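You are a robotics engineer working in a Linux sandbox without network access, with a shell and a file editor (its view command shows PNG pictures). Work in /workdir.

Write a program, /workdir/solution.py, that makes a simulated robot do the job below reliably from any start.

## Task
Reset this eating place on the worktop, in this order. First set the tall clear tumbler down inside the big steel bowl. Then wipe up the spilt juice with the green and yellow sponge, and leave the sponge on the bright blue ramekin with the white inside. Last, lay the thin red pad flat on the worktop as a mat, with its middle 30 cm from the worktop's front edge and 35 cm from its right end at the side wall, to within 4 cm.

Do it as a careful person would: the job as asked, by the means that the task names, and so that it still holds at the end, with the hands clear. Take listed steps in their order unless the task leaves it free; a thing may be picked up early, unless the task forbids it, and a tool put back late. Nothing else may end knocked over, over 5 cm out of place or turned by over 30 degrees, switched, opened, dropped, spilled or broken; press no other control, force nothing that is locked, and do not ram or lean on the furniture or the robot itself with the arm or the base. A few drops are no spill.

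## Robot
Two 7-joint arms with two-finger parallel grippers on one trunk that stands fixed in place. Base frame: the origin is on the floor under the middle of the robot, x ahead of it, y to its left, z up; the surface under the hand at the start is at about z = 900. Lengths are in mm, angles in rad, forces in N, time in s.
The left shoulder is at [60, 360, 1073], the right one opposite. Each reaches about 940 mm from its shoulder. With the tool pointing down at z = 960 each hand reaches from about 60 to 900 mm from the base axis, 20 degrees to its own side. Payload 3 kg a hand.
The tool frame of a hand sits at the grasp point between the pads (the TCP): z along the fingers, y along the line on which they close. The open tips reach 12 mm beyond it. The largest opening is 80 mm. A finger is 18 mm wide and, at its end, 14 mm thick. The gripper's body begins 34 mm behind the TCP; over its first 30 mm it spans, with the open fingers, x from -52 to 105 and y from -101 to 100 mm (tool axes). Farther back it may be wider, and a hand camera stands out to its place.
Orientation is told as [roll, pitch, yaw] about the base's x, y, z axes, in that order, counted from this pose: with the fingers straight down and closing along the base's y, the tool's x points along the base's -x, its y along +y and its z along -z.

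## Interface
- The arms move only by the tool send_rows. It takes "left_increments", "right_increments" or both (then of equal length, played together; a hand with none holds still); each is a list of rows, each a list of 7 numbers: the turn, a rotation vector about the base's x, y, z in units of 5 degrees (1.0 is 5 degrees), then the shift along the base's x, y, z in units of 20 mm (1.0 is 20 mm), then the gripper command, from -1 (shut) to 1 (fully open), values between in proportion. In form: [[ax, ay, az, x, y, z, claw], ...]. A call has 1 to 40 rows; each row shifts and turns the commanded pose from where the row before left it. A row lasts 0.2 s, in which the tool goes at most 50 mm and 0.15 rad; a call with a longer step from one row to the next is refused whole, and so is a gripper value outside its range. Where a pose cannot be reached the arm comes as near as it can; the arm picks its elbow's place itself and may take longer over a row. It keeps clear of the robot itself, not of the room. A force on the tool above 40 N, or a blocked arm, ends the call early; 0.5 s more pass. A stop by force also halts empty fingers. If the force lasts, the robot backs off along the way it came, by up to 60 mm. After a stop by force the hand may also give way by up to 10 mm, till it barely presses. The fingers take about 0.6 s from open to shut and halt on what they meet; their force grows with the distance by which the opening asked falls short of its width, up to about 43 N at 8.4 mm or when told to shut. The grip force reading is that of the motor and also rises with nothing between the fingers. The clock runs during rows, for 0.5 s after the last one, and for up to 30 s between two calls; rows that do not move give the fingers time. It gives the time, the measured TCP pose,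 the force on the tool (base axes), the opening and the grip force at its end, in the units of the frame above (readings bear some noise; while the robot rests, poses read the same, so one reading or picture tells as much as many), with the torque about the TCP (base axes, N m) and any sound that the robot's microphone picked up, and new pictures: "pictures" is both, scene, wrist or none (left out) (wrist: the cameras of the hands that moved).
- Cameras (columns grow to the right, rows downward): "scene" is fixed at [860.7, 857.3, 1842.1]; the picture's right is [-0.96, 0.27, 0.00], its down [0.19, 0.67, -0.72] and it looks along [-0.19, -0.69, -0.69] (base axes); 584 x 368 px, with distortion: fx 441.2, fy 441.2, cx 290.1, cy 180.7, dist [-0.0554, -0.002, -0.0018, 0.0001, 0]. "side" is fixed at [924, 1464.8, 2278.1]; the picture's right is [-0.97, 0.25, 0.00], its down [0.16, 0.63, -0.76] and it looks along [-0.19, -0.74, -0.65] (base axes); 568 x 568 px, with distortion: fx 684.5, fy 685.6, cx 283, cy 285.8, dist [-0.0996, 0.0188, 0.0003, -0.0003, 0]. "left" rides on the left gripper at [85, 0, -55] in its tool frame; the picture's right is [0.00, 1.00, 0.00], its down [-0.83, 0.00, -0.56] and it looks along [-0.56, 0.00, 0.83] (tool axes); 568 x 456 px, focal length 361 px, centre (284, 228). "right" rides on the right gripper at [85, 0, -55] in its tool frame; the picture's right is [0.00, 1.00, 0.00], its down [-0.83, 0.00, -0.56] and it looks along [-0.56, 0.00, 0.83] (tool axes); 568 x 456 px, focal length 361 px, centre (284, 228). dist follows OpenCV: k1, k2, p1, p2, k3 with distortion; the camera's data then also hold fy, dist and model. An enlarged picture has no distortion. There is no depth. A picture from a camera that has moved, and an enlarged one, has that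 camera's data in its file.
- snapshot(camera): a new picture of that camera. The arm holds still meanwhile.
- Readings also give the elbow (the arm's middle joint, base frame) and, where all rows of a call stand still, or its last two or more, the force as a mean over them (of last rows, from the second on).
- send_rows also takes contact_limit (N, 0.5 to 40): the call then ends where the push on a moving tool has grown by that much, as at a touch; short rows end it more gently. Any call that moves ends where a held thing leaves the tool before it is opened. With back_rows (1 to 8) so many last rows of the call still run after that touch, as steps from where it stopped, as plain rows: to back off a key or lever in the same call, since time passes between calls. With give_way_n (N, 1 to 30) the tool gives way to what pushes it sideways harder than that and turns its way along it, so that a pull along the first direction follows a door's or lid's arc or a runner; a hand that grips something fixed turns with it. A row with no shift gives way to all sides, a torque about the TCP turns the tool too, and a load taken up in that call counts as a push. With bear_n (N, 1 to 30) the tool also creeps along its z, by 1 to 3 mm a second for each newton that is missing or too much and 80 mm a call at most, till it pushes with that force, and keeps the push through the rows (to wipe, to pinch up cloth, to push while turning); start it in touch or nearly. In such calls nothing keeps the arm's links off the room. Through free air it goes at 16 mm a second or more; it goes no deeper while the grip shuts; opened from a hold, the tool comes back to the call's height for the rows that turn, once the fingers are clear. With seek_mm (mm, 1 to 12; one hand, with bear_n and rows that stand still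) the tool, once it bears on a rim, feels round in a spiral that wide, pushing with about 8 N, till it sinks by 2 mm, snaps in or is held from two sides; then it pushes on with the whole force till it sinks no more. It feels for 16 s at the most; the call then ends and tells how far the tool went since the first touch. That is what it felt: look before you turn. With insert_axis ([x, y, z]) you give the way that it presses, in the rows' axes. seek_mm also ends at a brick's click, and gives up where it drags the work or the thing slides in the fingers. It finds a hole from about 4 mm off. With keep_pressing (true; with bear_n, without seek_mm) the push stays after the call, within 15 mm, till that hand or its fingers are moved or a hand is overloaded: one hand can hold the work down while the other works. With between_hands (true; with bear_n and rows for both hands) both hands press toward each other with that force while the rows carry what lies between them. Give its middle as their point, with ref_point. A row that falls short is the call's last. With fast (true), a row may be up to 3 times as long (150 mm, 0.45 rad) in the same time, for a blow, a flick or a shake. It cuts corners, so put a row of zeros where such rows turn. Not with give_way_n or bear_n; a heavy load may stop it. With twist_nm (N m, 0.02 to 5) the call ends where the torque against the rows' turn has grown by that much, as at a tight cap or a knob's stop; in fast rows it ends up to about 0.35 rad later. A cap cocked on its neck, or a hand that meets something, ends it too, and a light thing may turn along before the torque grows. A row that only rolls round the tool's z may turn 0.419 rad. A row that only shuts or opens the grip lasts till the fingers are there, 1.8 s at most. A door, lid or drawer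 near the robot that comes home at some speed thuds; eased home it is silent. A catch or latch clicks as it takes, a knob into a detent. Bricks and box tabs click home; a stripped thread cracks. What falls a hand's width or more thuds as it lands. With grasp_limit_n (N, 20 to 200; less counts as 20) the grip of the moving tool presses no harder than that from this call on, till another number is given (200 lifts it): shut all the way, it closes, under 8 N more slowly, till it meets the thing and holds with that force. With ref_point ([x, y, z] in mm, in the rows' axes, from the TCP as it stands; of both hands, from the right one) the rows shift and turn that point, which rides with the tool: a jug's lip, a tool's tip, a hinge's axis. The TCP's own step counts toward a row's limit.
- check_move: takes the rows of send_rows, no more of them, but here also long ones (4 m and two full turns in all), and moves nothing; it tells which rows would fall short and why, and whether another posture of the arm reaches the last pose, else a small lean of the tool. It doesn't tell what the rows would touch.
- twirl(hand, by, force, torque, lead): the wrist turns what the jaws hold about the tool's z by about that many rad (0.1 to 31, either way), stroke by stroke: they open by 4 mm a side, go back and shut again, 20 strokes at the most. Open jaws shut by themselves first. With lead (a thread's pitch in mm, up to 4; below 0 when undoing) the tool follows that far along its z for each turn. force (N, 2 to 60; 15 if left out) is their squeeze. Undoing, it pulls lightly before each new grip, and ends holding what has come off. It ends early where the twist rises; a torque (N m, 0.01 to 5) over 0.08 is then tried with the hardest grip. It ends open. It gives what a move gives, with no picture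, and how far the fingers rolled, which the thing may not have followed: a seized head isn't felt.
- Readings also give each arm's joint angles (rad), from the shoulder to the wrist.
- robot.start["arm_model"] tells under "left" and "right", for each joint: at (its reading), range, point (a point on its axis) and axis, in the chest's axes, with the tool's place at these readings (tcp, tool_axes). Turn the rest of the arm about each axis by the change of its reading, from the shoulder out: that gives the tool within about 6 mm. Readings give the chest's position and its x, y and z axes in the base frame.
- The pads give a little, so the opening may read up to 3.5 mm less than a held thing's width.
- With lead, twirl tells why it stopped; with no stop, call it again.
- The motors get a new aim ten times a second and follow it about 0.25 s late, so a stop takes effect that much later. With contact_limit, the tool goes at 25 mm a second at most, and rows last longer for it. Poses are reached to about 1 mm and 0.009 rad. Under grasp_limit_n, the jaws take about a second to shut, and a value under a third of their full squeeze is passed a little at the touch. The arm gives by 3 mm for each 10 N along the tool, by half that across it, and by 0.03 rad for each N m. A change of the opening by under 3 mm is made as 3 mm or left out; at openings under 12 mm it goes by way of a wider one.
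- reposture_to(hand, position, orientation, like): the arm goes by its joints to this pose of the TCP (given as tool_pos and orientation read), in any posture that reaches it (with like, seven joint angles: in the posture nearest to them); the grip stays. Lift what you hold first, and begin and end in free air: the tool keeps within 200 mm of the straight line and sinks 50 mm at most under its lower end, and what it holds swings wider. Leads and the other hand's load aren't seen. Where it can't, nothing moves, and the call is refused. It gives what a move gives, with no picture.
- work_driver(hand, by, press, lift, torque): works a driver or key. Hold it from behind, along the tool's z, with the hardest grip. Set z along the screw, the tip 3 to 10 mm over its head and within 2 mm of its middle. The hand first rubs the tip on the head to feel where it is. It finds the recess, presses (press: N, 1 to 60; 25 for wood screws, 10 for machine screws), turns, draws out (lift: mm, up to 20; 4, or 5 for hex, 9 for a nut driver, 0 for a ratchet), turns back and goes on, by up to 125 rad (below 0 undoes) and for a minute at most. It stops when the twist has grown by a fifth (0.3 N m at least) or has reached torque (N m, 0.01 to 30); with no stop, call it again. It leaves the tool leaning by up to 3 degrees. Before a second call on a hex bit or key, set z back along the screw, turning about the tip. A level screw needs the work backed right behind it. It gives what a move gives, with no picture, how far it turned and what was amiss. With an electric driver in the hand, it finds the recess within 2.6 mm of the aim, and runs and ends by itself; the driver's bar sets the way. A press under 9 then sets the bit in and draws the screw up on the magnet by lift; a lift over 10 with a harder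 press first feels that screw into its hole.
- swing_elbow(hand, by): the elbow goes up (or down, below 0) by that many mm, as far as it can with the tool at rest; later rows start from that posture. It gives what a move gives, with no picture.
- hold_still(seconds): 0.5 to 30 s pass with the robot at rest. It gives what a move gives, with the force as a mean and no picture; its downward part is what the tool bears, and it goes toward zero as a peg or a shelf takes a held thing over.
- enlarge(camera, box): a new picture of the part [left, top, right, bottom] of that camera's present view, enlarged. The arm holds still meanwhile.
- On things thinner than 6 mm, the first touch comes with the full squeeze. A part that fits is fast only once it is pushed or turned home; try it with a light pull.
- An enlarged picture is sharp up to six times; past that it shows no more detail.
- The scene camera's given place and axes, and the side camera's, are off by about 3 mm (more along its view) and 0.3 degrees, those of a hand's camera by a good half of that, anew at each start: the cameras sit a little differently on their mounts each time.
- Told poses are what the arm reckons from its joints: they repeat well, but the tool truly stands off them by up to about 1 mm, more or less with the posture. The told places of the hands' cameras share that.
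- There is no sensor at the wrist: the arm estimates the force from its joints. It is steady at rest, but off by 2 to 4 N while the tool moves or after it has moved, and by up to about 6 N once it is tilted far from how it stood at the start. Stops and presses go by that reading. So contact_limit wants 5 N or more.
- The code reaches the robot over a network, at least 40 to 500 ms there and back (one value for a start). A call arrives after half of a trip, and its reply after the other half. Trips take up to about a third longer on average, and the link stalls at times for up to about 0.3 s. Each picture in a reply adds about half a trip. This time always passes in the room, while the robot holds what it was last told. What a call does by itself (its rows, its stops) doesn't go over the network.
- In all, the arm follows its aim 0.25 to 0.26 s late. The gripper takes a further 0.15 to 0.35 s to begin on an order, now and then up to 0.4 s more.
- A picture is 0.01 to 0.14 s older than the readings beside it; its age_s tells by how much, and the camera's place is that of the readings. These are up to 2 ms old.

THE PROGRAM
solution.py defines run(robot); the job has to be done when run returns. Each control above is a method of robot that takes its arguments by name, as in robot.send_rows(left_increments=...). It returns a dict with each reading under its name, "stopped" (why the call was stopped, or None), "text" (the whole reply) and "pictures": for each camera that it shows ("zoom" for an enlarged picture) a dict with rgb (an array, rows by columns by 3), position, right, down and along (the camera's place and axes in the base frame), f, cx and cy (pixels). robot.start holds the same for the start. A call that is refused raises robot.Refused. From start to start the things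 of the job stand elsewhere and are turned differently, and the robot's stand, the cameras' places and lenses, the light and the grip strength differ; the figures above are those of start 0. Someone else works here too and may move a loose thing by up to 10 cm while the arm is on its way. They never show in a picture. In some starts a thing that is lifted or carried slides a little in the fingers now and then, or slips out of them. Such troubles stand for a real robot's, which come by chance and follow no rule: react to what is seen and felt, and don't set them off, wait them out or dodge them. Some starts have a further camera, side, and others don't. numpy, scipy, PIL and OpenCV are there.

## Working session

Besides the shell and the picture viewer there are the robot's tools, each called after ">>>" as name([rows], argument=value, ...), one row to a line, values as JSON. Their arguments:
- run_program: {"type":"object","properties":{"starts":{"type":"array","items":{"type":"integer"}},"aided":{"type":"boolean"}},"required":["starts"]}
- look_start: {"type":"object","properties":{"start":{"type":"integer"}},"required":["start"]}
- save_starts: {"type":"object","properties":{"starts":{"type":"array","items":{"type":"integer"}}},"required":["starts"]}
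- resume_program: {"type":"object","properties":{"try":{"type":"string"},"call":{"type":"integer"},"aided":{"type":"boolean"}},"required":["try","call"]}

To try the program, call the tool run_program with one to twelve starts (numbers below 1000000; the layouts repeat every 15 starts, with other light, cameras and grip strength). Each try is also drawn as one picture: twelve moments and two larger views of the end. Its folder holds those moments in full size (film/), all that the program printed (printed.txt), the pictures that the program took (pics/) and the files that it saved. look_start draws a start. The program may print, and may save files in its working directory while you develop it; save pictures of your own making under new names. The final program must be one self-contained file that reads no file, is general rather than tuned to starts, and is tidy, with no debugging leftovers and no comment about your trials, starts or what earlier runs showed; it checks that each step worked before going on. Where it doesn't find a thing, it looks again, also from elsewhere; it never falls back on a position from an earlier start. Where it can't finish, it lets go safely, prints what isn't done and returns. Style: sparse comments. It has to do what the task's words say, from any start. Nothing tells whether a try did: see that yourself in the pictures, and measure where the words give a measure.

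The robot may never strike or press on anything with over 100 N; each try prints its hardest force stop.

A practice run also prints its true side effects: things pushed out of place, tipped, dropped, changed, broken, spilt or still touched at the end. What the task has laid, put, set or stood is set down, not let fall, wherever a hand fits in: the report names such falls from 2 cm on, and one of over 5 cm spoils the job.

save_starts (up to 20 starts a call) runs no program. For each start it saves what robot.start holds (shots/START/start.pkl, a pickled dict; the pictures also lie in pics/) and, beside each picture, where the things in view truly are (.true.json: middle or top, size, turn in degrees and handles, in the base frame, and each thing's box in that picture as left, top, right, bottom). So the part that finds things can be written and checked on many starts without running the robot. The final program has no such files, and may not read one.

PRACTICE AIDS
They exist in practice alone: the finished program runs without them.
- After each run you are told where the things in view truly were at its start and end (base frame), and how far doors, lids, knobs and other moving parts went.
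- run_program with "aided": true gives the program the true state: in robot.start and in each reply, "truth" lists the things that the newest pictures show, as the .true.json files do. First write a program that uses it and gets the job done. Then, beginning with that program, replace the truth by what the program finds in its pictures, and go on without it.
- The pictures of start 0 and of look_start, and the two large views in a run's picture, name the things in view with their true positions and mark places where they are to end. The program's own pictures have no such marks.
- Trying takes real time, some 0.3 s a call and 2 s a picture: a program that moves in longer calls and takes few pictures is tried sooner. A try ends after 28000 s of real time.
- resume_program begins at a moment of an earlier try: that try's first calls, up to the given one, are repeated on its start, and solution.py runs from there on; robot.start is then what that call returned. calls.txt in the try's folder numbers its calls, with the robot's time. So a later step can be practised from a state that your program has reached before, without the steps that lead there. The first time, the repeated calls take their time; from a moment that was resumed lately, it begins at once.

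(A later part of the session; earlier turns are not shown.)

```bash
cd /workdir && sed -n 1,520p solution.py
```

```text
"""Reset an eating place: tumbler into the bowl, wipe the juice, sponge onto the ramekin, pad to its place.

Lengths are in mm, angles in degrees. A hand's pose is [x, y, z, lean_x, lean_y, yaw]: the lean is the
level direction in which the fingers point, times their angle from straight down.
"""
import heapq
from contextlib import suppress
from functools import cache, cached_property, partial
from itertools import dropwhile, pairwise, product
from typing import NamedTuple

import cv2
import numpy as np
from scipy import ndimage
from scipy.spatial import KDTree
from scipy.spatial.transform import Rotation

TOP = 900.0
MAT_FROM_FRONT, MAT_FROM_WALL = 300.0, 350.0

# Round things, as radii at heights over the foot.
TUMBLER = np.array([[27.0, 0], [34.5, 118]])
RAMEKIN = np.array([[42.0, 0], [44.5, 46]])
BOWL = np.array([[48.0, 0], [72, 20], [92, 50], [105, 85], [110.5, 106]])
ROUND = {"tumbler": TUMBLER, "ramekin": RAMEKIN, "bowl": BOWL}
UPRIGHT = np.eye(3)
TAPER = 3.6
BOWL_FLOOR = 4.0
RIM = TOP + RAMEKIN[-1, 1]
GLASS, LYING_GLASS = np.array([70.0, 70, 118]), np.array([118.0, 66, 66])
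SPONGE, ON_EDGE = np.array([90.0, 60, 32]), np.array([90.0, 32, 60])
PAD = np.array([150.0, 100, 9])

SHOULDER = np.array([60.0, -360, 1073])
REACH = 708.0
OPEN, SPONGE_OPENING, DRAG_OPENING = 80.0, 34.0, 20.0
TIPS_OVER_FOOT, UNDER_RIM = 12.5, 15.0
CRUISE = TOP + 245
CLUTTER_TOP = TOP + 58
FEW_DROPS = 12
CAMERA = np.array([85.0, 0, -55])
SIGHTS = np.array([[-0.454, 0, 0.891], [-0.26, 0, 0.966], [-0.213, -0.449, 0.868]])
LEFT_PARK = np.array([380.0, 430, 1330, 0, 0, -45])
SURVEY = np.array([[520.0, -260, 1340, -15, 0, 0], [540, -20, 1320, -10, 0, 0], [600, -330, 1260, 0, 0, 0],
                   [430, -340, 1300, -12, 0, 0], [600, -160, 1340, 0, 0, 90], [560, 30, 1300, 0, 0, 0]])


class Setback(Exception):
    pass


class Slab(NamedTuple):
    """A box that lies level: its middle, the bearing of its length, its size and the height of its foot."""
    xy: np.ndarray
    yaw: float
    size: np.ndarray
    foot: float = TOP

    def local(self, points):
        d = np.asarray(points)[..., :2] - self.xy
        return np.stack([d @ unit(self.yaw), d @ unit(self.yaw + 90)], -1)

    def solid(self):
        a, b, c = self.size
        points = box_points((-a / 2, a / 2), (-b / 2, b / 2), (self.foot, self.foot + c))
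        return at_height(self.xy + points[:, :2] @ unit(self.yaw + np.array([0, 90])), points[:, 2])

    def stages(self, aim, turn):
        """The slab at even steps of a slide."""
        return [self._replace(xy=self.xy + part * (aim - self.xy), yaw=self.yaw + part * turn)
                for part in np.linspace(0.2, 1, 5)]

    def corners(self):
        signs = np.array([[1, 1], [1, -1], [-1, -1], [-1, 1]])
        return self.xy + signs * self.size[:2] / 2 @ np.array([unit(self.yaw), unit(self.yaw + 90)])


class Worktop(NamedTuple):
    """The front edge and the side wall, as inward normals and offsets."""
    normals: np.ndarray
    offsets: np.ndarray

    def inset(self, points):
        return np.asarray(points)[..., :2] @ self.normals.T - self.offsets

    def place(self, from_front, from_wall):
        return np.linalg.solve(self.normals, self.offsets + [from_front, from_wall])


def unit(angle):
    return np.stack([np.cos(np.radians(angle)), np.sin(np.radians(angle))], -1)


def bearing(v):
    return np.degrees(np.arctan2(v[..., 1], v[..., 0]))


def length(v):
    return np.linalg.norm(v, axis=-1)


def at_height(xy, z):
    xy = np.asarray(xy, float)
    return np.concatenate([xy, np.broadcast_to(z, xy.shape[:-1])[..., None]], -1)


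def middle_of(thing):
    return thing.xy if isinstance(thing, Slab) else np.atleast_2d(thing).mean(0)


def grid(low, high, step):
    xs, ys = (np.arange(a, b + step / 2, step) for a, b in zip(low, high))
    return np.stack(np.meshgrid(xs, ys, indexing="ij"), -1)


# ---------------------------------------------------------------- seeing

class View:
    """A picture with its camera. Colours are log ratios to green, counted from the worktop's colour."""

    def __init__(self, picture, white=None, hidden=()):
        self.place = np.array(picture["position"], float)
        self.axes = np.array([picture[k] for k in ("right", "down", "along")], float)
        self.focal = np.array([picture["f"], picture.get("fy", picture["f"])])
        self.centre = np.array([picture["cx"], picture["cy"]])
        rgb = np.ascontiguousarray(picture["rgb"])
        self.shape = rgb.shape[:2]
        if picture.get("dist") is not None:
            lens = np.diag([*self.focal, 1.0])
            lens[:2, 2] = self.centre
            rgb = cv2.undistort(rgb, lens, np.array(picture["dist"], float))
        log = np.log(cv2.GaussianBlur(rgb.astype(np.float32), (0, 0), 0.9) + 10)
        self.light = np.log(cv2.GaussianBlur(rgb.mean(2, dtype=np.float32), (0, 0), 0.9) + 25)
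        colour = log[..., ::2] - log[..., 1:2]
        if white is None:
            white = np.median(colour[self.light > np.median(self.light)], axis=0)
        self.white = white
        self.warm, self.cold = np.moveaxis(colour - white, 2, 0)
        self.free = np.ones(self.shape, np.float32)
        for solid in hidden:
            self.draw(self.free, solid, 0)
        self.free = cv2.erode(self.free, np.ones((11, 11)))

    def pixels(self, points):
        d = (points - self.place) @ self.axes.T
        return self.centre + self.focal * d[..., :2] / np.maximum(d[..., 2:], 1)

    def draw(self, image, solid, value):
        cv2.fillConvexPoly(image, cv2.convexHull(self.pixels(solid).round().astype(np.int32)), value)

    def on_plane(self, pixels, z):
        ray = at_height((pixels - self.centre) / self.focal, 1.0) @ self.axes
        return self.place[:2] + ray[..., :2] * (z - self.place[2]) / np.minimum(ray[..., 2:], -0.01)

    def sample(self, image, pixels):
        flat = pixels.reshape(-1, pixels.shape[-2], 2).astype(np.float32)
        image = image.astype(np.float32, copy=False)
        parts = [cv2.remap(image, flat[i:i + 30000], None, cv2.INTER_LINEAR) for i in range(0, len(flat), 30000)]
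        return np.concatenate(parts).reshape(pixels.shape[:-1] + image.shape[2:])

    def sees(self, points):
        return self.sample(self.free, self.pixels(points)) > 0.99

    def blobs(self, mask, least=40):
        labels = ndimage.label(ndimage.binary_opening(mask) & (self.free > 0))[0]
        large = 1 + np.flatnonzero(np.bincount(labels.ravel())[1:] >= least)
        return sorted((np.argwhere(labels == k)[:, ::-1] for k in large), key=len, reverse=True)

    @cached_property
    def red(self):
        return (self.warm > 0.42) & (self.cold > -0.15)

    @cached_property
    def green(self):
        return (self.warm < -0.18) & (self.cold < 0.02)

    @cached_property
    def yellow(self):
        return (self.cold < -0.38) & (self.warm > -0.18)

    @cached_property
    def blue(self):
        return self.cold - self.warm > 0.45

    @cached_property
    def opaque(self):
        coloured = (np.hypot(self.warm, self.cold) > 0.3) & ~self.juice
        return (coloured | (self.light < np.median(self.light) - 0.45)) * self.free

    @cached_property
    def juice(self):
        """Orange, even if smeared thin, and more so than shade makes the bare worktop."""
        shade = np.percentile(self.light, 75) - self.light
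        orange = (self.warm > 0.04) & (self.warm < 0.35) & (self.cold < -0.06) & (self.cold > -0.45)
        return orange & (self.warm - self.cold > 0.11 + 0.14 * shade)

    @cached_property
    def edges(self):
        """The direction of the brightness slope as a doubled angle, so that faint edges count as strong ones do."""
        gx, gy = (cv2.Sobel(self.light, cv2.CV_32F, *order) for order in ((1, 0), (0, 1)))
        power = gx * gx + gy * gy
        field = np.dstack([gx * gx - gy * gy, 2 * gx * gy])
        field *= (self.free / (power + 2 * np.median(power) + 1e-5))[..., None]
        return {blur: cv2.GaussianBlur(field, (0, 0), blur) for blur in (1.0, 2.0)}


def outline(view, feet, profile, count, frame=UPRIGHT):
    """Points on the rim, foot and sides of round things whose axis is the frame's last, and their directions."""
    (r0, _), (r1, height) = profile[0], profile[-1]
    angles = np.arange(count) * 360 / count
    round_about = at_height(unit(angles + 90), 0.0)
    camera = (view.place - feet) @ frame.T
    cone = r0 + (r1 - r0) * camera[:, 2] / height
    spread = np.degrees(np.arccos(np.clip(cone / np.maximum(length(camera[:, :2]), 1), -1, 1)))
    out = unit(bearing(camera)[:, None] + spread[:, None] * np.resize([1, -1], count))
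    up = np.linspace(0.1, 0.95, count)
    parts = {"rim": (at_height(r1 * unit(angles), height), round_about),
             "foot": (at_height(r0 * unit(angles), 2.0), round_about),
             "side": (at_height((r0 + (r1 - r0) * up)[:, None] * out, height * up),
                      at_height((r1 - r0) / height * out, 1.0))}
    return {name: (feet[:, None] + at @ frame, along @ frame) for name, (at, along) in parts.items()}, spread > 25


def edge_match(view, blur, points, directions):
    pixels = view.pixels(points)
    along = view.pixels(points + directions) - pixels
    du, dv = np.moveaxis(along / np.maximum(length(along), 1e-6)[..., None], -1, 0)
    seen = view.sample(view.edges[blur], pixels)
    return seen[..., 0] * (dv * dv - du * du) - seen[..., 1] * 2 * du * dv


def search(score, low, high, step, keep=6):
    """The best place in a box by score(places, blur), coarse to fine, and its score."""
    places = grid(low, high, step)
    coarse = score(places.reshape(-1, 2), 2.0).reshape(places.shape[:2])
    peaks = coarse == ndimage.maximum_filter(coarse, 7)
    best, best_score = None, -np.inf
    for xy in places[peaks][np.argsort(-coarse[peaks])[:keep]]:
        for span, fine in ((1.5 * step, step / 4), (step / 3, step / 12)):
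            near = grid(xy - span, xy + span, fine).reshape(-1, 2)
            scores = score(near, 1.0)
            xy = near[scores.argmax()]
        if scores.max() > best_score:
            best, best_score = xy, scores.max()
    return best, best_score


def mean_seen(view, points, values, least=0.5):
    """The mean over the points in view, marked down where fewer than the least part of them are."""
    seen = view.sees(points)
    return (values * seen).sum(1) / np.maximum(seen.sum(1), least * seen.shape[1])


def glass_match(view, feet, blur, frame=UPRIGHT):
    """How well the edges fit a tumbler, marked down where the worktop under it does not show through."""
    parts, has_sides = outline(view, feet, TUMBLER, int(72 / blur), frame)
    match = {name: mean_seen(view, part[0], edge_match(view, blur, *part), 0.7) for name, part in parts.items()}
    each = np.array([match["rim"], match["foot"], np.where(has_sides, match["side"], match["rim"])])
    sides = parts["side"][0]
    base = parts["foot"][0] if frame is UPRIGHT else 0.75 * sides + 0.25 * np.roll(sides, 1, axis=1)
    return (each.mean(0) + each.min(0) - view.sample(view.opaque, view.pixels(base)).mean(1)) / 2


def fit_lying(view, low, high):
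    """A tumbler on its side, as a slab whose bearing runs from foot to mouth, and its score."""
    def fit(yaw, *box):
        frame = Rotation.from_euler("yz", [90 - TAPER, yaw], degrees=True).as_matrix().T
        foot = at_height(-GLASS[2] / 2 * unit(yaw), TOP + TUMBLER[0, 0])
        xy, score = search(lambda xy, blur: glass_match(view, foot + at_height(xy, 0.0), blur, frame), *box, keep=2)
        return Slab(xy, yaw, LYING_GLASS), score

    rough = sorted((fit(yaw, low, high, 6.0) for yaw in range(0, 360, 12)), key=lambda f: -f[1])[:4]
    fine = (fit(slab.yaw + turn, slab.xy - 4, slab.xy + 4, 4.0) for slab, _ in rough for turn in range(-6, 7, 2))
    return max(fine, key=lambda f: f[1])


def find_tumbler(view, worktop, ramekin, may_lie):
    """Where the tumbler stands or, as a slab, how it lies."""
    def score(xy, blur):
        return glass_match(view, at_height(xy, TOP), blur) - (ramekin is not None and length(xy - ramekin) < 72)

    low, high = worktop.place(20, 40), worktop.place(620, 620)
    xy, standing = search(score, low, high, 4.0)
    slab, lying = fit_lying(view, low, high) if may_lie and standing < 0.5 else (None, 0)
    if lying > max(standing, 0.27):
        return slab
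    return xy if standing > 0.33 else None


def held_lean(view, pose):
    """The angle between the fingers and the tumbler that they hold by its rim."""
    x, y, z = tool_axes(pose).T

    def score(lean):
        axis = unit(lean) @ [-z, x]
        feet = pose[:3] + box_points((-3, 3), (0, 0), (1, 7), step=4) @ [x, y, z] - (GLASS[2] - UNDER_RIM) * axis
        return glass_match(view, np.concatenate([feet - 4 * axis, feet, feet + 4 * axis]), 1.0,
                           np.array([np.cross(y, axis), y, axis])).max()

    return max(range(-70, 91), key=score)


def glass_ring(view, bowl):
    """How clearly a tumbler's rim shows, from close above, as a pale ring in the bowl's smooth shading."""
    radius, height = TUMBLER[-1]
    ring = unit(np.arange(0, 360, 5))
    places = grid(bowl - 24, bowl + 24, 1.0).reshape(-1, 1, 2)
    rings = (at_height(places + (radius + out) * ring, TOP + BOWL_FLOOR + height) for out in (-1.5, 2, 5.5))
    rim, near, far = (view.sample(view.light, view.pixels(points)) for points in rings)
    return np.median(rim - near - np.abs(near - far), axis=1).max()


def fit_bowl(view):
    steel = ((view.cold > 0.04) & (np.abs(view.warm) < 0.15)) * view.free
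    radius, height = BOWL[-1]
    angles = np.arange(0, 360, 5)

    def score(xy, blur):
        rim, inside = (at_height(xy[:, None] + r * unit(angles), TOP + height - 2) for r in (radius - 1, radius - 20))
        match = mean_seen(view, rim, edge_match(view, blur, rim, at_height(unit(angles + 90), 0.0)))
        return match * (0.5 + 0.5 * mean_seen(view, inside, view.sample(steel, view.pixels(inside))))

    return search(score, [380, -200], [860, 460], 4.0)


def find_bowl(view):
    xy, score = fit_bowl(view)
    return xy if score > 0.5 else None


def fit_ramekin(view):
    """The ramekin, by its rim, the blue outside that faces the camera and the pale mouth."""
    radius, height = RAMEKIN[-1]
    blue = view.blue * view.free

    def score(xy, blur):
        soft = cv2.GaussianBlur(blue, (0, 0), 2 * blur)
        to_camera = bearing(view.place[:2] - xy)[:, None]
        out = unit(to_camera + np.tile(np.linspace(-55, 55, 12), 4))
        wall = at_height(xy[:, None] + (radius - 1) * out, TOP + np.repeat([8, 18, 28, 38], 12))
        ring = unit(np.arange(0, 360, 10))
        mouth = at_height(xy[:, None] + (radius - 9) * ring, TOP + height)
        apron = at_height(xy[:, None] + (radius + 6) * out[:, :12], TOP)
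        wall, mouth, apron = (view.sample(soft, view.pixels(p)).mean(1) for p in (wall, mouth, apron))
        rim = outline(view, at_height(xy, TOP), RAMEKIN, 48)[0]["rim"]
        return (wall - mouth - apron + mean_seen(view, rim[0], edge_match(view, blur, *rim), 0.6)) / 2

    found = []
    for blob in view.blobs(view.blue)[:3]:
        guess = np.median(view.on_plane(blob, TOP + height / 2), axis=0)
        found.append(search(score, guess - 70, guess + 70, 4.0, keep=2))
    return max(found, key=lambda f: f[1], default=(None, 0.0))


def find_ramekin(view):
    xy, score = fit_ramekin(view)
    return xy if score > 0.38 else None


def find_clutter(view, near):
    """Points of the yellow utensils that reach up to the ramekin's rim."""
    by_sponge = ndimage.binary_dilation(view.green, iterations=3)
    blobs = view.blobs(view.yellow & (view.cold < -0.6))
    blobs = [blob for blob in blobs if not by_sponge[blob[:, 1], blob[:, 0]].any()]
    points = view.on_plane(np.concatenate([np.empty((0, 2)), *blobs]), CLUTTER_TOP)
    return 4 * np.round(points[length(points - near) < 180] / 4)


def fit_rectangle(view, blob, z):
    points = view.on_plane(blob, z).astype(np.float32)
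    middle, size, yaw = cv2.minAreaRect(points)
    if size[0] < size[1]:
        size, yaw = size[::-1], yaw + 90
    return np.array(middle), yaw, np.array(size)


def find_pad(view):
    for blob in view.blobs(view.red, 200):
        xy, yaw, size = fit_rectangle(view, blob, TOP + PAD[2] - 2)
        pad = Slab(xy, yaw, PAD)
        if np.abs(size - PAD[:2]).max() < 14 and view.sees(at_height(pad.corners(), TOP + PAD[2])).sum() >= 3:
            return pad
    return None


def wet_map(view, places):
    """Which of a grid of places on the worktop have the juice's colour."""
    fringe = ndimage.binary_dilation(view.red | view.green | view.blue | (view.cold < -0.6), iterations=5)
    wet = view.sample(view.juice * view.free * ~fringe, view.pixels(at_height(places, TOP))) > 0.5
    return ndimage.binary_opening(wet, np.ones((2, 2)))


def find_spill(view, worktop):
    """The points of the largest puddle and of those close to it."""
    places = grid(worktop.place(10, 10), worktop.place(520, 680), 2.0)
    wet = ndimage.binary_opening(wet_map(view, places), np.ones((3, 3)))
    labels = ndimage.label(ndimage.binary_dilation(wet, iterations=7))[0] * wet
    largest = labels == 1 + np.bincount(labels.ravel(), minlength=2)[1:].argmax()
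    with_margin = at_height(places[ndimage.binary_dilation(largest, iterations=3)], TOP)
    return places[largest] if largest.sum() > 150 and view.sees(with_margin).all() else None


def find_line(view, inward, offsets, span, contrast):
    """The innermost strong line on the worktop, as its normal's bearing and its offset along that normal."""
    angles = inward + np.arange(-6, 6.1, 0.5)
    scores = []
    for angle in angles:
        points = at_height(offsets[:, None, None] * unit(angle) + span[:, None] * unit(angle + 90), TOP)
        seen = ndimage.minimum_filter1d(view.sees(points), 17, axis=0, mode="constant")
        strength = np.tanh(contrast(view.sample(view.light, view.pixels(points))))
        scores.append((strength * seen).sum(1) / np.maximum(seen.sum(1), len(span) / 2))
    scores = np.array(scores)
    best = scores.max(0)
    lines = np.flatnonzero((best == ndimage.maximum_filter1d(best, 25)) & (best > max(0.5, 0.75 * best.max())))
    return (angles[scores[:, lines[-1]].argmax()], offsets[lines[-1]]) if len(lines) else None


def find_worktop(view):
    def step(light):
        return (np.roll(light, -2, 0) - np.roll(light, 2, 0)) / 0.25

    def crease(light):
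        return (np.minimum(np.roll(light, -8, 0), np.roll(light, 8, 0)) - light) / 0.1

    front = find_line(view, 0, np.arange(250, 700, 2.0), np.arange(-480, 0, 6.0), step)
    wall = front and find_line(view, 90, np.arange(-850, -400, 2.0), -front[1] - np.arange(20, 420, 6.0), crease)
    return wall and Worktop(unit(np.array([front[0], wall[0]])), np.array([front[1], wall[1]]))


def find_sponge(view, ramekin):
    """The sponge by its upper layer, green or yellow, on the ramekin or on the worktop."""
    for (mask, thick), foot in product(((view.green, 6), (view.yellow, 26)), (RIM, TOP)):
        for blob in view.blobs(mask, 150):
            z = foot + SPONGE[2] - thick / 2
            xy, yaw, size = fit_rectangle(view, blob, z)
            sponge = Slab(xy, yaw, SPONGE, foot)
            sides = thick * np.abs(sponge.local(view.place)) / (view.place[2] - z)
            borne = foot == TOP or ramekin is not None and length(xy - ramekin) < 40
            if borne and np.abs(size - sides - SPONGE[:2] - 2).max() < 6:
                return sponge
    return None


def find_sponge_on_edge(view):
    """The sponge standing on a long edge, as a slab with the yellow face to the left of its bearing."""
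    def overlap(sponge):
        drawn = np.zeros_like(seen)
        green_and_yellow = (1, -13, 6), (2, 3, 26)
        for colour, aside, thick in green_and_yellow[::1 if sponge.local(view.place)[1] > -10 else -1]:
            middle = sponge.xy + aside * unit(sponge.yaw + 90)
            view.draw(drawn, Slab(middle, sponge.yaw, np.array([ON_EDGE[0], thick, ON_EDGE[2]])).solid(), colour)
        return np.count_nonzero(drawn & seen) / np.count_nonzero(drawn | seen)

    green = (view.warm < -0.1) & (view.cold < 0.02)
    for blob in view.blobs(ndimage.binary_closing(green | view.yellow, iterations=2), 300)[:3]:
        seen, cells = np.zeros(view.shape, np.uint8), (blob[:, 1], blob[:, 0])
        seen[cells] = 2 - green[cells]
        xy = view.on_plane(blob, TOP + ON_EDGE[2] / 2).mean(0)
        best = max((Slab(xy, yaw, ON_EDGE) for yaw in range(0, 360, 4)), key=overlap)
        if overlap(best) > 0.75:
            return best
    return None


# ---------------------------------------------------------------- the arm

def tool_axes(pose):
    lean = Rotation.from_rotvec([pose[4], -pose[3], 0], degrees=True)
    return (lean * Rotation.from_euler("z", pose[5], degrees=True)).as_matrix() @ np.diag([-1.0, 1, -1])


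def in_room(pose, points):
    return pose[:3] + points @ tool_axes(pose).T


def shifted(pose, shift):
    return pose + np.pad(np.asarray(shift, float), (0, 3))


def backed(pose, distance):
    return shifted(pose, -distance * tool_axes(pose)[:, 2])


def easy_yaw(xy):
    """The yaw at which the wrist is in the middle of its turn when the hand is over xy."""
    return bearing(xy - SHOULDER[:2]) + 45


def wound(yaw, near):
    """The same yaw, counted within half a turn of another."""
    return near + (yaw - near + 180) % 360 - 180


def stretch(pose):
    """The distance from shoulder to wrist."""
    along = tool_axes(pose)[:, 2]
    flange = pose[:3] - 207 * along - SHOULDER
    aside = flange - along * (flange @ along)
    return length(flange - 88 * aside / length(aside))


def cramp(pose):
    """By how much the wrist is so near the shoulder that the elbow may swing out."""
    return max(0, 450 - length(backed(pose, 207)[:2] - SHOULDER[:2]))


def in_reach(pose):
    return stretch(pose) < REACH and abs(pose[5] - easy_yaw(pose[:2])) < 150


def drawn_in(pose):
    while stretch(pose) > REACH - 5:
        pose = shifted(pose, at_height(-5 * unit(bearing(pose[:2] - SHOULDER[:2])), 0.0))
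    return pose


def steps(start, way, step, turn):
    """The way, cut into steps no longer than these."""
    poses = []
    for a, b in pairwise([start, *way]):
```

```bash
cd /workdir && sed -n 520,900p solution.py
```

```text
    for a, b in pairwise([start, *way]):
        count = int(max(length((b - a)[:3]) / step, (length((b - a)[3:5]) + abs(b[5] - a[5])) / turn)) + 1
        poses.extend(np.linspace(a, b, count + 1)[1:])
    return poses


def box_points(*sides, step=10):
    return np.array(list(product(*(np.linspace(a, b, int(abs(b - a) / step) + 2) for a, b in sides))))


@cache
def finger_parts(opening):
    """The two fingertips and then the two links behind them, in the tool's frame."""
    half = opening / 2
    tips = [box_points((-9, 9), (side * half, side * (half + 14)), (-7, 12), step=6) for side in (1, -1)]
    return tips + [box_points((-10, 10), (side * half, side * (half + 26)), (-34, -7)) for side in (1, -1)]


@cache
def hand_body():
    wrist = [at_height(r * unit(np.arange(0, 360, 20)), z) for r, z in ((90, -110), (90, -150), (60, -200), (60, -260))]
    return np.concatenate([box_points((-20, 20), (-102, 102), (-34, -70), step=18),
                           box_points((-30, 30), (-102, 102), (-70, -112), step=25),
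                           box_points((-52, -25), (-16, 16), (-45, -80), step=18),
                           box_points((76, 111), (-13, 13), (-48, -83), step=18), *wrist])


class Arm:
    def __init__(self, robot, side):
        self.robot, self.side = robot, side
        self.shoulder = SHOULDER * [1, 1 if side == "right" else -1, 1]
        self.opening = OPEN
        self.white = View(robot.start["pictures"][side]).white
        self.note(robot.start)

    def note(self, reply):
        turn = Rotation.from_euler("xyz", reply[f"{self.side}_orientation"])
        along = turn.apply([0, 0, -1])
        lean = np.degrees(np.arctan2(length(along[:2]), -along[2])) * unit(bearing(along))
        yaw = bearing((Rotation.from_rotvec([-lean[1], lean[0], 0], degrees=True) * turn).apply([1, 0, 0]))
        place = reply[f"{self.side}_tool_pos"]
        self.joints = reply[f"{self.side}_joint angles"]
        self.pose = np.array([*place, *lean, wound(yaw, bearing(place - self.shoulder) - np.degrees(self.joints[6]))])
        self.reading = {"position": place, "orientation": reply[f"{self.side}_orientation"]}
        self.width = reply[f"{self.side}_gripper_width"]
        self.squeeze = reply[f"{self.side}_finger_force"]

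    def rows(self, way, step, turn):
        poses = [self.pose, *steps(self.pose, way, step, turn)]
        turns = Rotation.from_matrix([tool_axes(b) @ tool_axes(a).T for a, b in pairwise(poses)])
        claw = np.full(len(turns), 2 * self.opening / OPEN - 1)
        return np.column_stack([turns.as_rotvec(degrees=True) / 5, np.diff(poses, axis=0)[:, :3] / 20, claw]).tolist()

    def can_follow(self, way):
        reply = self.robot.check_move(**{f"{self.side}_increments": self.rows(way, 120, 30)})
        return not any("fall short" in key for key in reply)

    def send(self, rows, **options):
        """Plays the rows and tells why they were stopped, if they were."""
        for first in range(0, len(rows), 40):
            part = {f"{self.side}_increments": rows[first:first + 40]}
            reply = self.robot.send_rows(**part, pictures="none", **options)
            self.note(reply)
            if reply["stopped"]:
                return reply["stopped"]
        return None

    def move(self, *way, step=40, **options):
        poses, count = steps(self.pose, way, step, 7.5), 36 if options else 9
        for first in range(0, len(poses), count):
            part = poses[first:first + count]
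            stopped = self.send(self.rows(part, step + 2, 8), **options)
            if stopped or length((self.pose - part[-1])[:3]) > 15:
                raise Setback(stopped or "the arm fell short")
            if not options and self.pose[2] > TOP + 50 and abs(self.joints[2]) > 0.2:
                self.raise_elbow()

    def raise_elbow(self):
        """Untwists the upper arm, which brings the elbow over the line from shoulder to wrist and off the wall."""
        heading = np.radians(bearing(backed(self.pose, 207)[:3] - self.shoulder))
        like = [float(heading), self.joints[1], 0.0, *self.joints[3:]]
        with suppress(self.robot.Refused):
            self.note(self.robot.reposture_to(hand=self.side, like=like, **self.reading))

    def feel(self, goal, force=5):
        """Goes slowly towards the goal and tells whether it touched something on the way."""
        stopped = self.send(self.rows([goal], 4, 2), contact_limit=force)
        if stopped and "left the tool" in stopped:
            raise Setback(stopped)
        return stopped is not None

    def grip(self, opening, **options):
        self.opening = opening
        self.send([[0, 0, 0, 0, 0, 0, 2 * opening / OPEN - 1]], **options)

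    def pause(self):
        self.note(self.robot.hold_still(seconds=0.5))

    def view(self, load=None):
        reply = self.robot.snapshot(camera=self.side)
        solids = finger_parts(round(self.width)) + ([] if load is None else [load])
        return View(reply["pictures"][self.side], self.white, [in_room(self.pose, solid) for solid in solids])


# ---------------------------------------------------------------- planning

class Hold(NamedTuple):
    """How a thing sits in the hand: the grasp point's place along it and over its foot, the hand's lean and skew."""
    size: np.ndarray
    offset: float
    height: float
    lean: float
    skew: float = 0.0

    def pose(self, xy, foot, yaw):
        own_yaw = wound(yaw + self.skew, easy_yaw(xy))
        return np.array([*(xy + self.offset * unit(yaw)), foot + self.height, *(-self.lean * unit(own_yaw)), own_yaw])

    def slab(self, pose):
        yaw = pose[5] - self.skew
        return Slab(pose[:2] - self.offset * unit(yaw), yaw, self.size, pose[2] - self.height)

    def solid(self):
        """Points of the thing in the tool's frame."""
        pose = self.pose(np.zeros(2), 0.0, 0.0)
        a, b, c = self.size
        return (box_points((-a / 2, a / 2), (-b / 2, b / 2), (0, c)) - pose[:3]) @ tool_axes(pose)

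    def sight(self):
        """A line of sight of the hand's camera that passes the thing."""
        rays = self.solid() - CAMERA
        rays /= length(rays)[:, None]
        return next((sight for sight in SIGHTS if (rays @ sight).max() < np.cos(np.radians(10))), SIGHTS[-1])


class Option(NamedTuple):
    cost: float
    poses: list
    opening: float
    hold: Hold = None


def tumbler_hold(lean):
    up, back = 4 * unit(lean)
    return Hold(GLASS, back, GLASS[2] - UNDER_RIM + up, lean)


def standing_grasps(xy):
    for lean, turn in product((35, 45, 55), (0, 20, -20, -40, -60)):
        hold = tumbler_hold(lean)
        grasp = hold.pose(xy, TOP, bearing(xy - SHOULDER[:2]) + 180 + turn)
        yield Option(lean / 3 + abs(turn) / 5, [backed(grasp, 70), grasp], OPEN, hold)


def lying_grasps(slab):
    """Grasps of a tumbler on its side, each with the hold that is likely once its foot has sagged in the lift."""
    for lean in (-35, -45, -55, -65, 55, 65, 75, 85):
        side = np.sign(lean)
        tipped = Hold(slab.size, GLASS[2] / 2 - UNDER_RIM, 33.5, lean - side * (90 - TAPER), 90 + 90 * side)
        grasp = backed(tipped.pose(slab.xy, TOP, slab.yaw), 5)
        hover = drawn_in(sighting(grasp, at_height(slab.xy, TOP + 30), 280 * SIGHTS[0]))
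        yield Option(abs(abs(lean) - 45) / 3, [hover, backed(grasp, 70), grasp], OPEN, tumbler_hold(lean - 25 * side))


def drag_holds(slab, aim, turn):
    """Cost, opening, hold and distance behind the middle for sliding a thing.

    A tumbler on its side is gripped at its foot, or raked crosswise. Other things are pressed on;
    the sponge behind its middle, so that it does not roll over.
    """
    size = slab.size
    if size is not LYING_GLASS:
        for offset, lean, skew in product((0, 1 / 6, -1 / 6), (12, 22, 35, 50), range(0, 360, 30)):
            hold = Hold(size, offset * size[0], size[2] + tip_depth(lean), lean, skew)
            yield 20 * abs(offset), DRAG_OPENING, hold, 16 * (size is SPONGE)
        return
    for lean, skew in product((12, 30, 50, -12, -30), (0, 20, -20)):
        yield abs(skew) / 3, OPEN, Hold(size, UNDER_RIM - size[0] / 2, 31.0, lean, skew + 180 * (lean > 0)), 0
    along, across = slab.local(aim)
    if not turn and abs(along) < 0.6 * abs(across):
        for lean, skew in product((22, 35, 50, 62), (0, 25, -25)):
            yield 25 + abs(skew) / 3, DRAG_OPENING, Hold(size, 0, 62.0, lean, skew + 90 * np.sign(across)), 36


def moved(before, now, by=10):
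    if isinstance(now, Slab) != isinstance(before, Slab) or length(middle_of(now) - middle_of(before)) > by:
        return True
    if not isinstance(now, Slab):
        return False
    period = 360 if now.size is LYING_GLASS else 180
    return abs((now.yaw - before.yaw + period / 2) % period - period / 2) > 6


def tip_depth(lean):
    """How far the fingertips reach under the grasp point."""
    return unit(abs(lean)) @ [12, 9]


def gap_to(out, over):
    return np.where((out > 0) & (over > 0), np.hypot(out, over), np.maximum(out, over)).min(initial=np.inf)


def gap_to_round(points, xy, profile):
    up = points[:, 2] - TOP
    return gap_to(length(points[:, :2] - xy) - np.interp(up, profile[:, 1], profile[:, 0]), up - profile[-1, 1])


def gap_to_slab(points, slab):
    return gap_to((np.abs(slab.local(points)) - slab.size[:2] / 2).max(1), points[:, 2] - slab.foot - slab.size[2])


def sighting(pose, target, sight):
    """The pose, shifted till the hand's camera has the target at the end of this line of sight."""
    return shifted(pose, target - in_room(pose, CAMERA + sight))


def vantage(target, yaw, sight):
    """A pose to look from, leant as little as will do for the wrist to be neither too far out nor too near."""
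    outward = unit(bearing(target[:2] - SHOULDER[:2]))
    yaw = np.clip(yaw, easy_yaw(target[:2]) - 120, easy_yaw(target[:2]) + 120)
    for lean in sorted(range(-24, 60, 6), key=abs):
        pose = sighting(np.array([*target, *(lean * outward), yaw]), target, sight)
        if stretch(pose) < REACH - 5 and not cramp(pose):
            break
    return drawn_in(pose)


def lanes(points, yaw, inset):
    """A to-and-fro path for the sponge's middle that takes it over the points, staying so far inside their outline."""
    frame = np.array([unit(yaw), unit(yaw + 90)])
    along, across = (points @ frame.T).T
    edge = min(8 + inset, np.ptp(across) / 2)
    path = []
    for k, lane in enumerate(np.linspace(across.min() + edge, across.max() - edge, int(np.ptp(across) / 28) + 1)):
        near = along[np.abs(across - lane) < max(25, np.abs(across - lane).min() + 1)]
        middle, half = (near.min() + near.max()) / 2, max(np.ptp(near) / 2 - 1.5 * inset, 30 - inset / 2)
        path += [(middle + end * half, lane) for end in (-1, 1)[::(-1) ** k]]
    return np.array(path) @ frame


# ---------------------------------------------------------------- the job

class Job:
    def __init__(self, robot):
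        self.robot = robot
        self.arm, self.left_arm = Arm(robot, "right"), Arm(robot, "left")
        self.known = {}
        self.alarms = []
        self.clutter = np.empty((0, 2))
        self.held = None
        self.latest = None
        self.had_setback = False

    def look(self, *also):
        """Takes a picture, notes the things in it and gives their names."""
        sponge_held = self.holds(SPONGE)
        view = self.latest = self.arm.view(self.held.solid() if sponge_held else None)
        found = {"bowl": find_bowl(view), "ramekin": find_ramekin(view), "pad": find_pad(view)}
        ramekin = self.known.get("ramekin") if found["ramekin"] is None else found["ramekin"]
        if not sponge_held:
            found["sponge"] = find_sponge(view, ramekin)
        if "sponge" in also and found["sponge"] is None:
            found["sponge"] = find_sponge_on_edge(view)
        if "worktop" in also:
            found["worktop"] = find_worktop(view)
        if "tumbler" in also:
            found["tumbler"] = find_tumbler(view, self.known["worktop"], ramekin, may_lie=self.had_setback)
        if "spill" in also:
            found["spill"] = find_spill(view, self.known["worktop"])
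        if found["ramekin"] is not None and not self.held:
            self.clutter = np.unique(np.concatenate([self.clutter, find_clutter(view, ramekin)]), axis=0)
        found = {name: thing for name, thing in found.items() if thing is not None}
        self.known.update(found)
        return found.keys()

    def lookout(self, xy, yaw, distance):
        sight = self.held.sight() if self.held else SIGHTS[0]
        return self.off_wall(vantage(at_height(xy, TOP + 50), yaw, distance * sight))

    def viewpoints(self, name):
        if name in self.known and name != "worktop":
            xy = middle_of(self.known[name])
            yield self.lookout(xy, self.arm.pose[5], 330)
            yield self.lookout(xy, bearing(xy - SHOULDER[:2]) + 30, 420)
        yield from SURVEY

    def seek(self, name):
        for pose in self.viewpoints(name):
            self.travel(pose)
            if name in self.look(name):
                return self.known[name]
        raise Setback(f"the {name} is nowhere to be seen")

    def approach(self, name, plan):
        """Goes to the plan's first pose and looks there, until the thing is found where the plan had it."""
        for _ in range(5):
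            before = self.known[name]
            option = plan(before)
            self.travel(option.poses[0])
            seen = name in self.look(name)
            now = self.known[name] if seen else self.seek(name)
            if not moved(before, now):
                if not seen:
                    self.travel(option.poses[0])
                change = at_height(middle_of(now) - middle_of(before), 0.0)
                return option._replace(poses=[shifted(pose, change) for pose in option.poses])
        raise Setback(f"the {name} does not stay in sight")

    def confirm(self, name, find):
        """Checks with the other cameras that a thing which the hand's load hides has not been moved."""
        for view in (self.left_arm.view(), View(self.robot.snapshot(camera="scene")["pictures"]["scene"])):
            xy = find(view)
            if xy is not None and all(length(xy - place) > 22 for place in [self.known[name], *self.alarms]):
                self.alarms.append(xy)
                self.known[name] = xy
                raise Setback(f"the {name} has been moved")

    def holds(self, size):
        return self.held is not None and self.held.size is size

    def gap(self, points, ignore=()):
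        """How near the points come to the wall and the known things; what yields harmlessly counts as farther off."""
        gaps = [self.known["worktop"].inset(points)[:, 1].min()]
        for name, thing in self.known.items():
            if isinstance(thing, Slab) and name not in ignore:
                gaps.append(gap_to_slab(points, thing) + 12)
            elif name in ROUND and name not in ignore:
                gaps.append(gap_to_round(points, thing, ROUND[name]))
        if len(self.clutter):
            out = KDTree(self.clutter).query(points[:, :2], distance_upper_bound=40)[0]
            gaps.append(max(gap_to(out, points[:, 2] - CLUTTER_TOP), -1) + 8)
        return min(gaps)

    def clearance(self, option, ignore):
        first, *way = option.poses
        places = np.array([first, *steps(first, way, 22, 360)])[:, :3]
        turn = tool_axes(option.poses[-1]).T
        body = hand_body() @ turn
        rest = np.concatenate([*finger_parts(option.opening), *([self.held.solid()] if self.held else [])]) @ turn
        points = (places[:, None] + np.concatenate([body, rest])).reshape(-1, 3)
        return min(self.gap(points, ignore), places[:, 2].min() + body[:, 2].min() - TOP + 2)

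    def full_cost(self, option, ignore):
        """A narrow clearance and a cramped arm cost extra; what is out of reach or would hit something, infinitely."""
        if not all(map(in_reach, option.poses)) or (gap := self.clearance(option, ignore)) <= 6:
            return np.inf
        return option.cost + max(0, 25 - gap) + max(map(cramp, option.poses)) / 8

    def choose(self, options, ignore=()):
        """The cheapest option that the arm can follow, or None."""
        queue = [(option.cost, k, False, option) for k, option in enumerate(options)]
        heapq.heapify(queue)
        checks = 0
        while queue and checks < 15:
            _, k, rated, option = heapq.heappop(queue)
            if rated:
                checks += 1
                if self.arm.can_follow(self.way_to(option.poses[0]) + option.poses[1:]):
                    return option
            elif (cost := self.full_cost(option, ignore)) < np.inf:
                heapq.heappush(queue, (cost, k, True, option))
        return None

    def must_choose(self, options, ignore=()):
        option = self.choose(options, ignore)
        if option is None:
            raise Setback("there is no clear way for the hand")
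        return option

    def way_to(self, goal):
        here = self.arm.pose
        if length(goal[:2] - here[:2]) < 20 and np.abs(goal - here)[3:].max() < 8:
            return [goal]
        rises = ((here, 40), (here, CRUISE), (goal, CRUISE))
        up, *high = (drawn_in(shifted(pose, [0, 0, np.clip(CRUISE - pose[2], 0, most)])) for pose, most in rises)
        return [up, *(drawn_in(self.off_wall(pose)) for pose in steps(up, high, 85, 22)), goal]

    def off_wall(self, pose):
        if (worktop := self.known.get("worktop")) is None:
            return pose
        lack = 30 - worktop.inset(in_room(pose, hand_body()))[:, 1].min()
```

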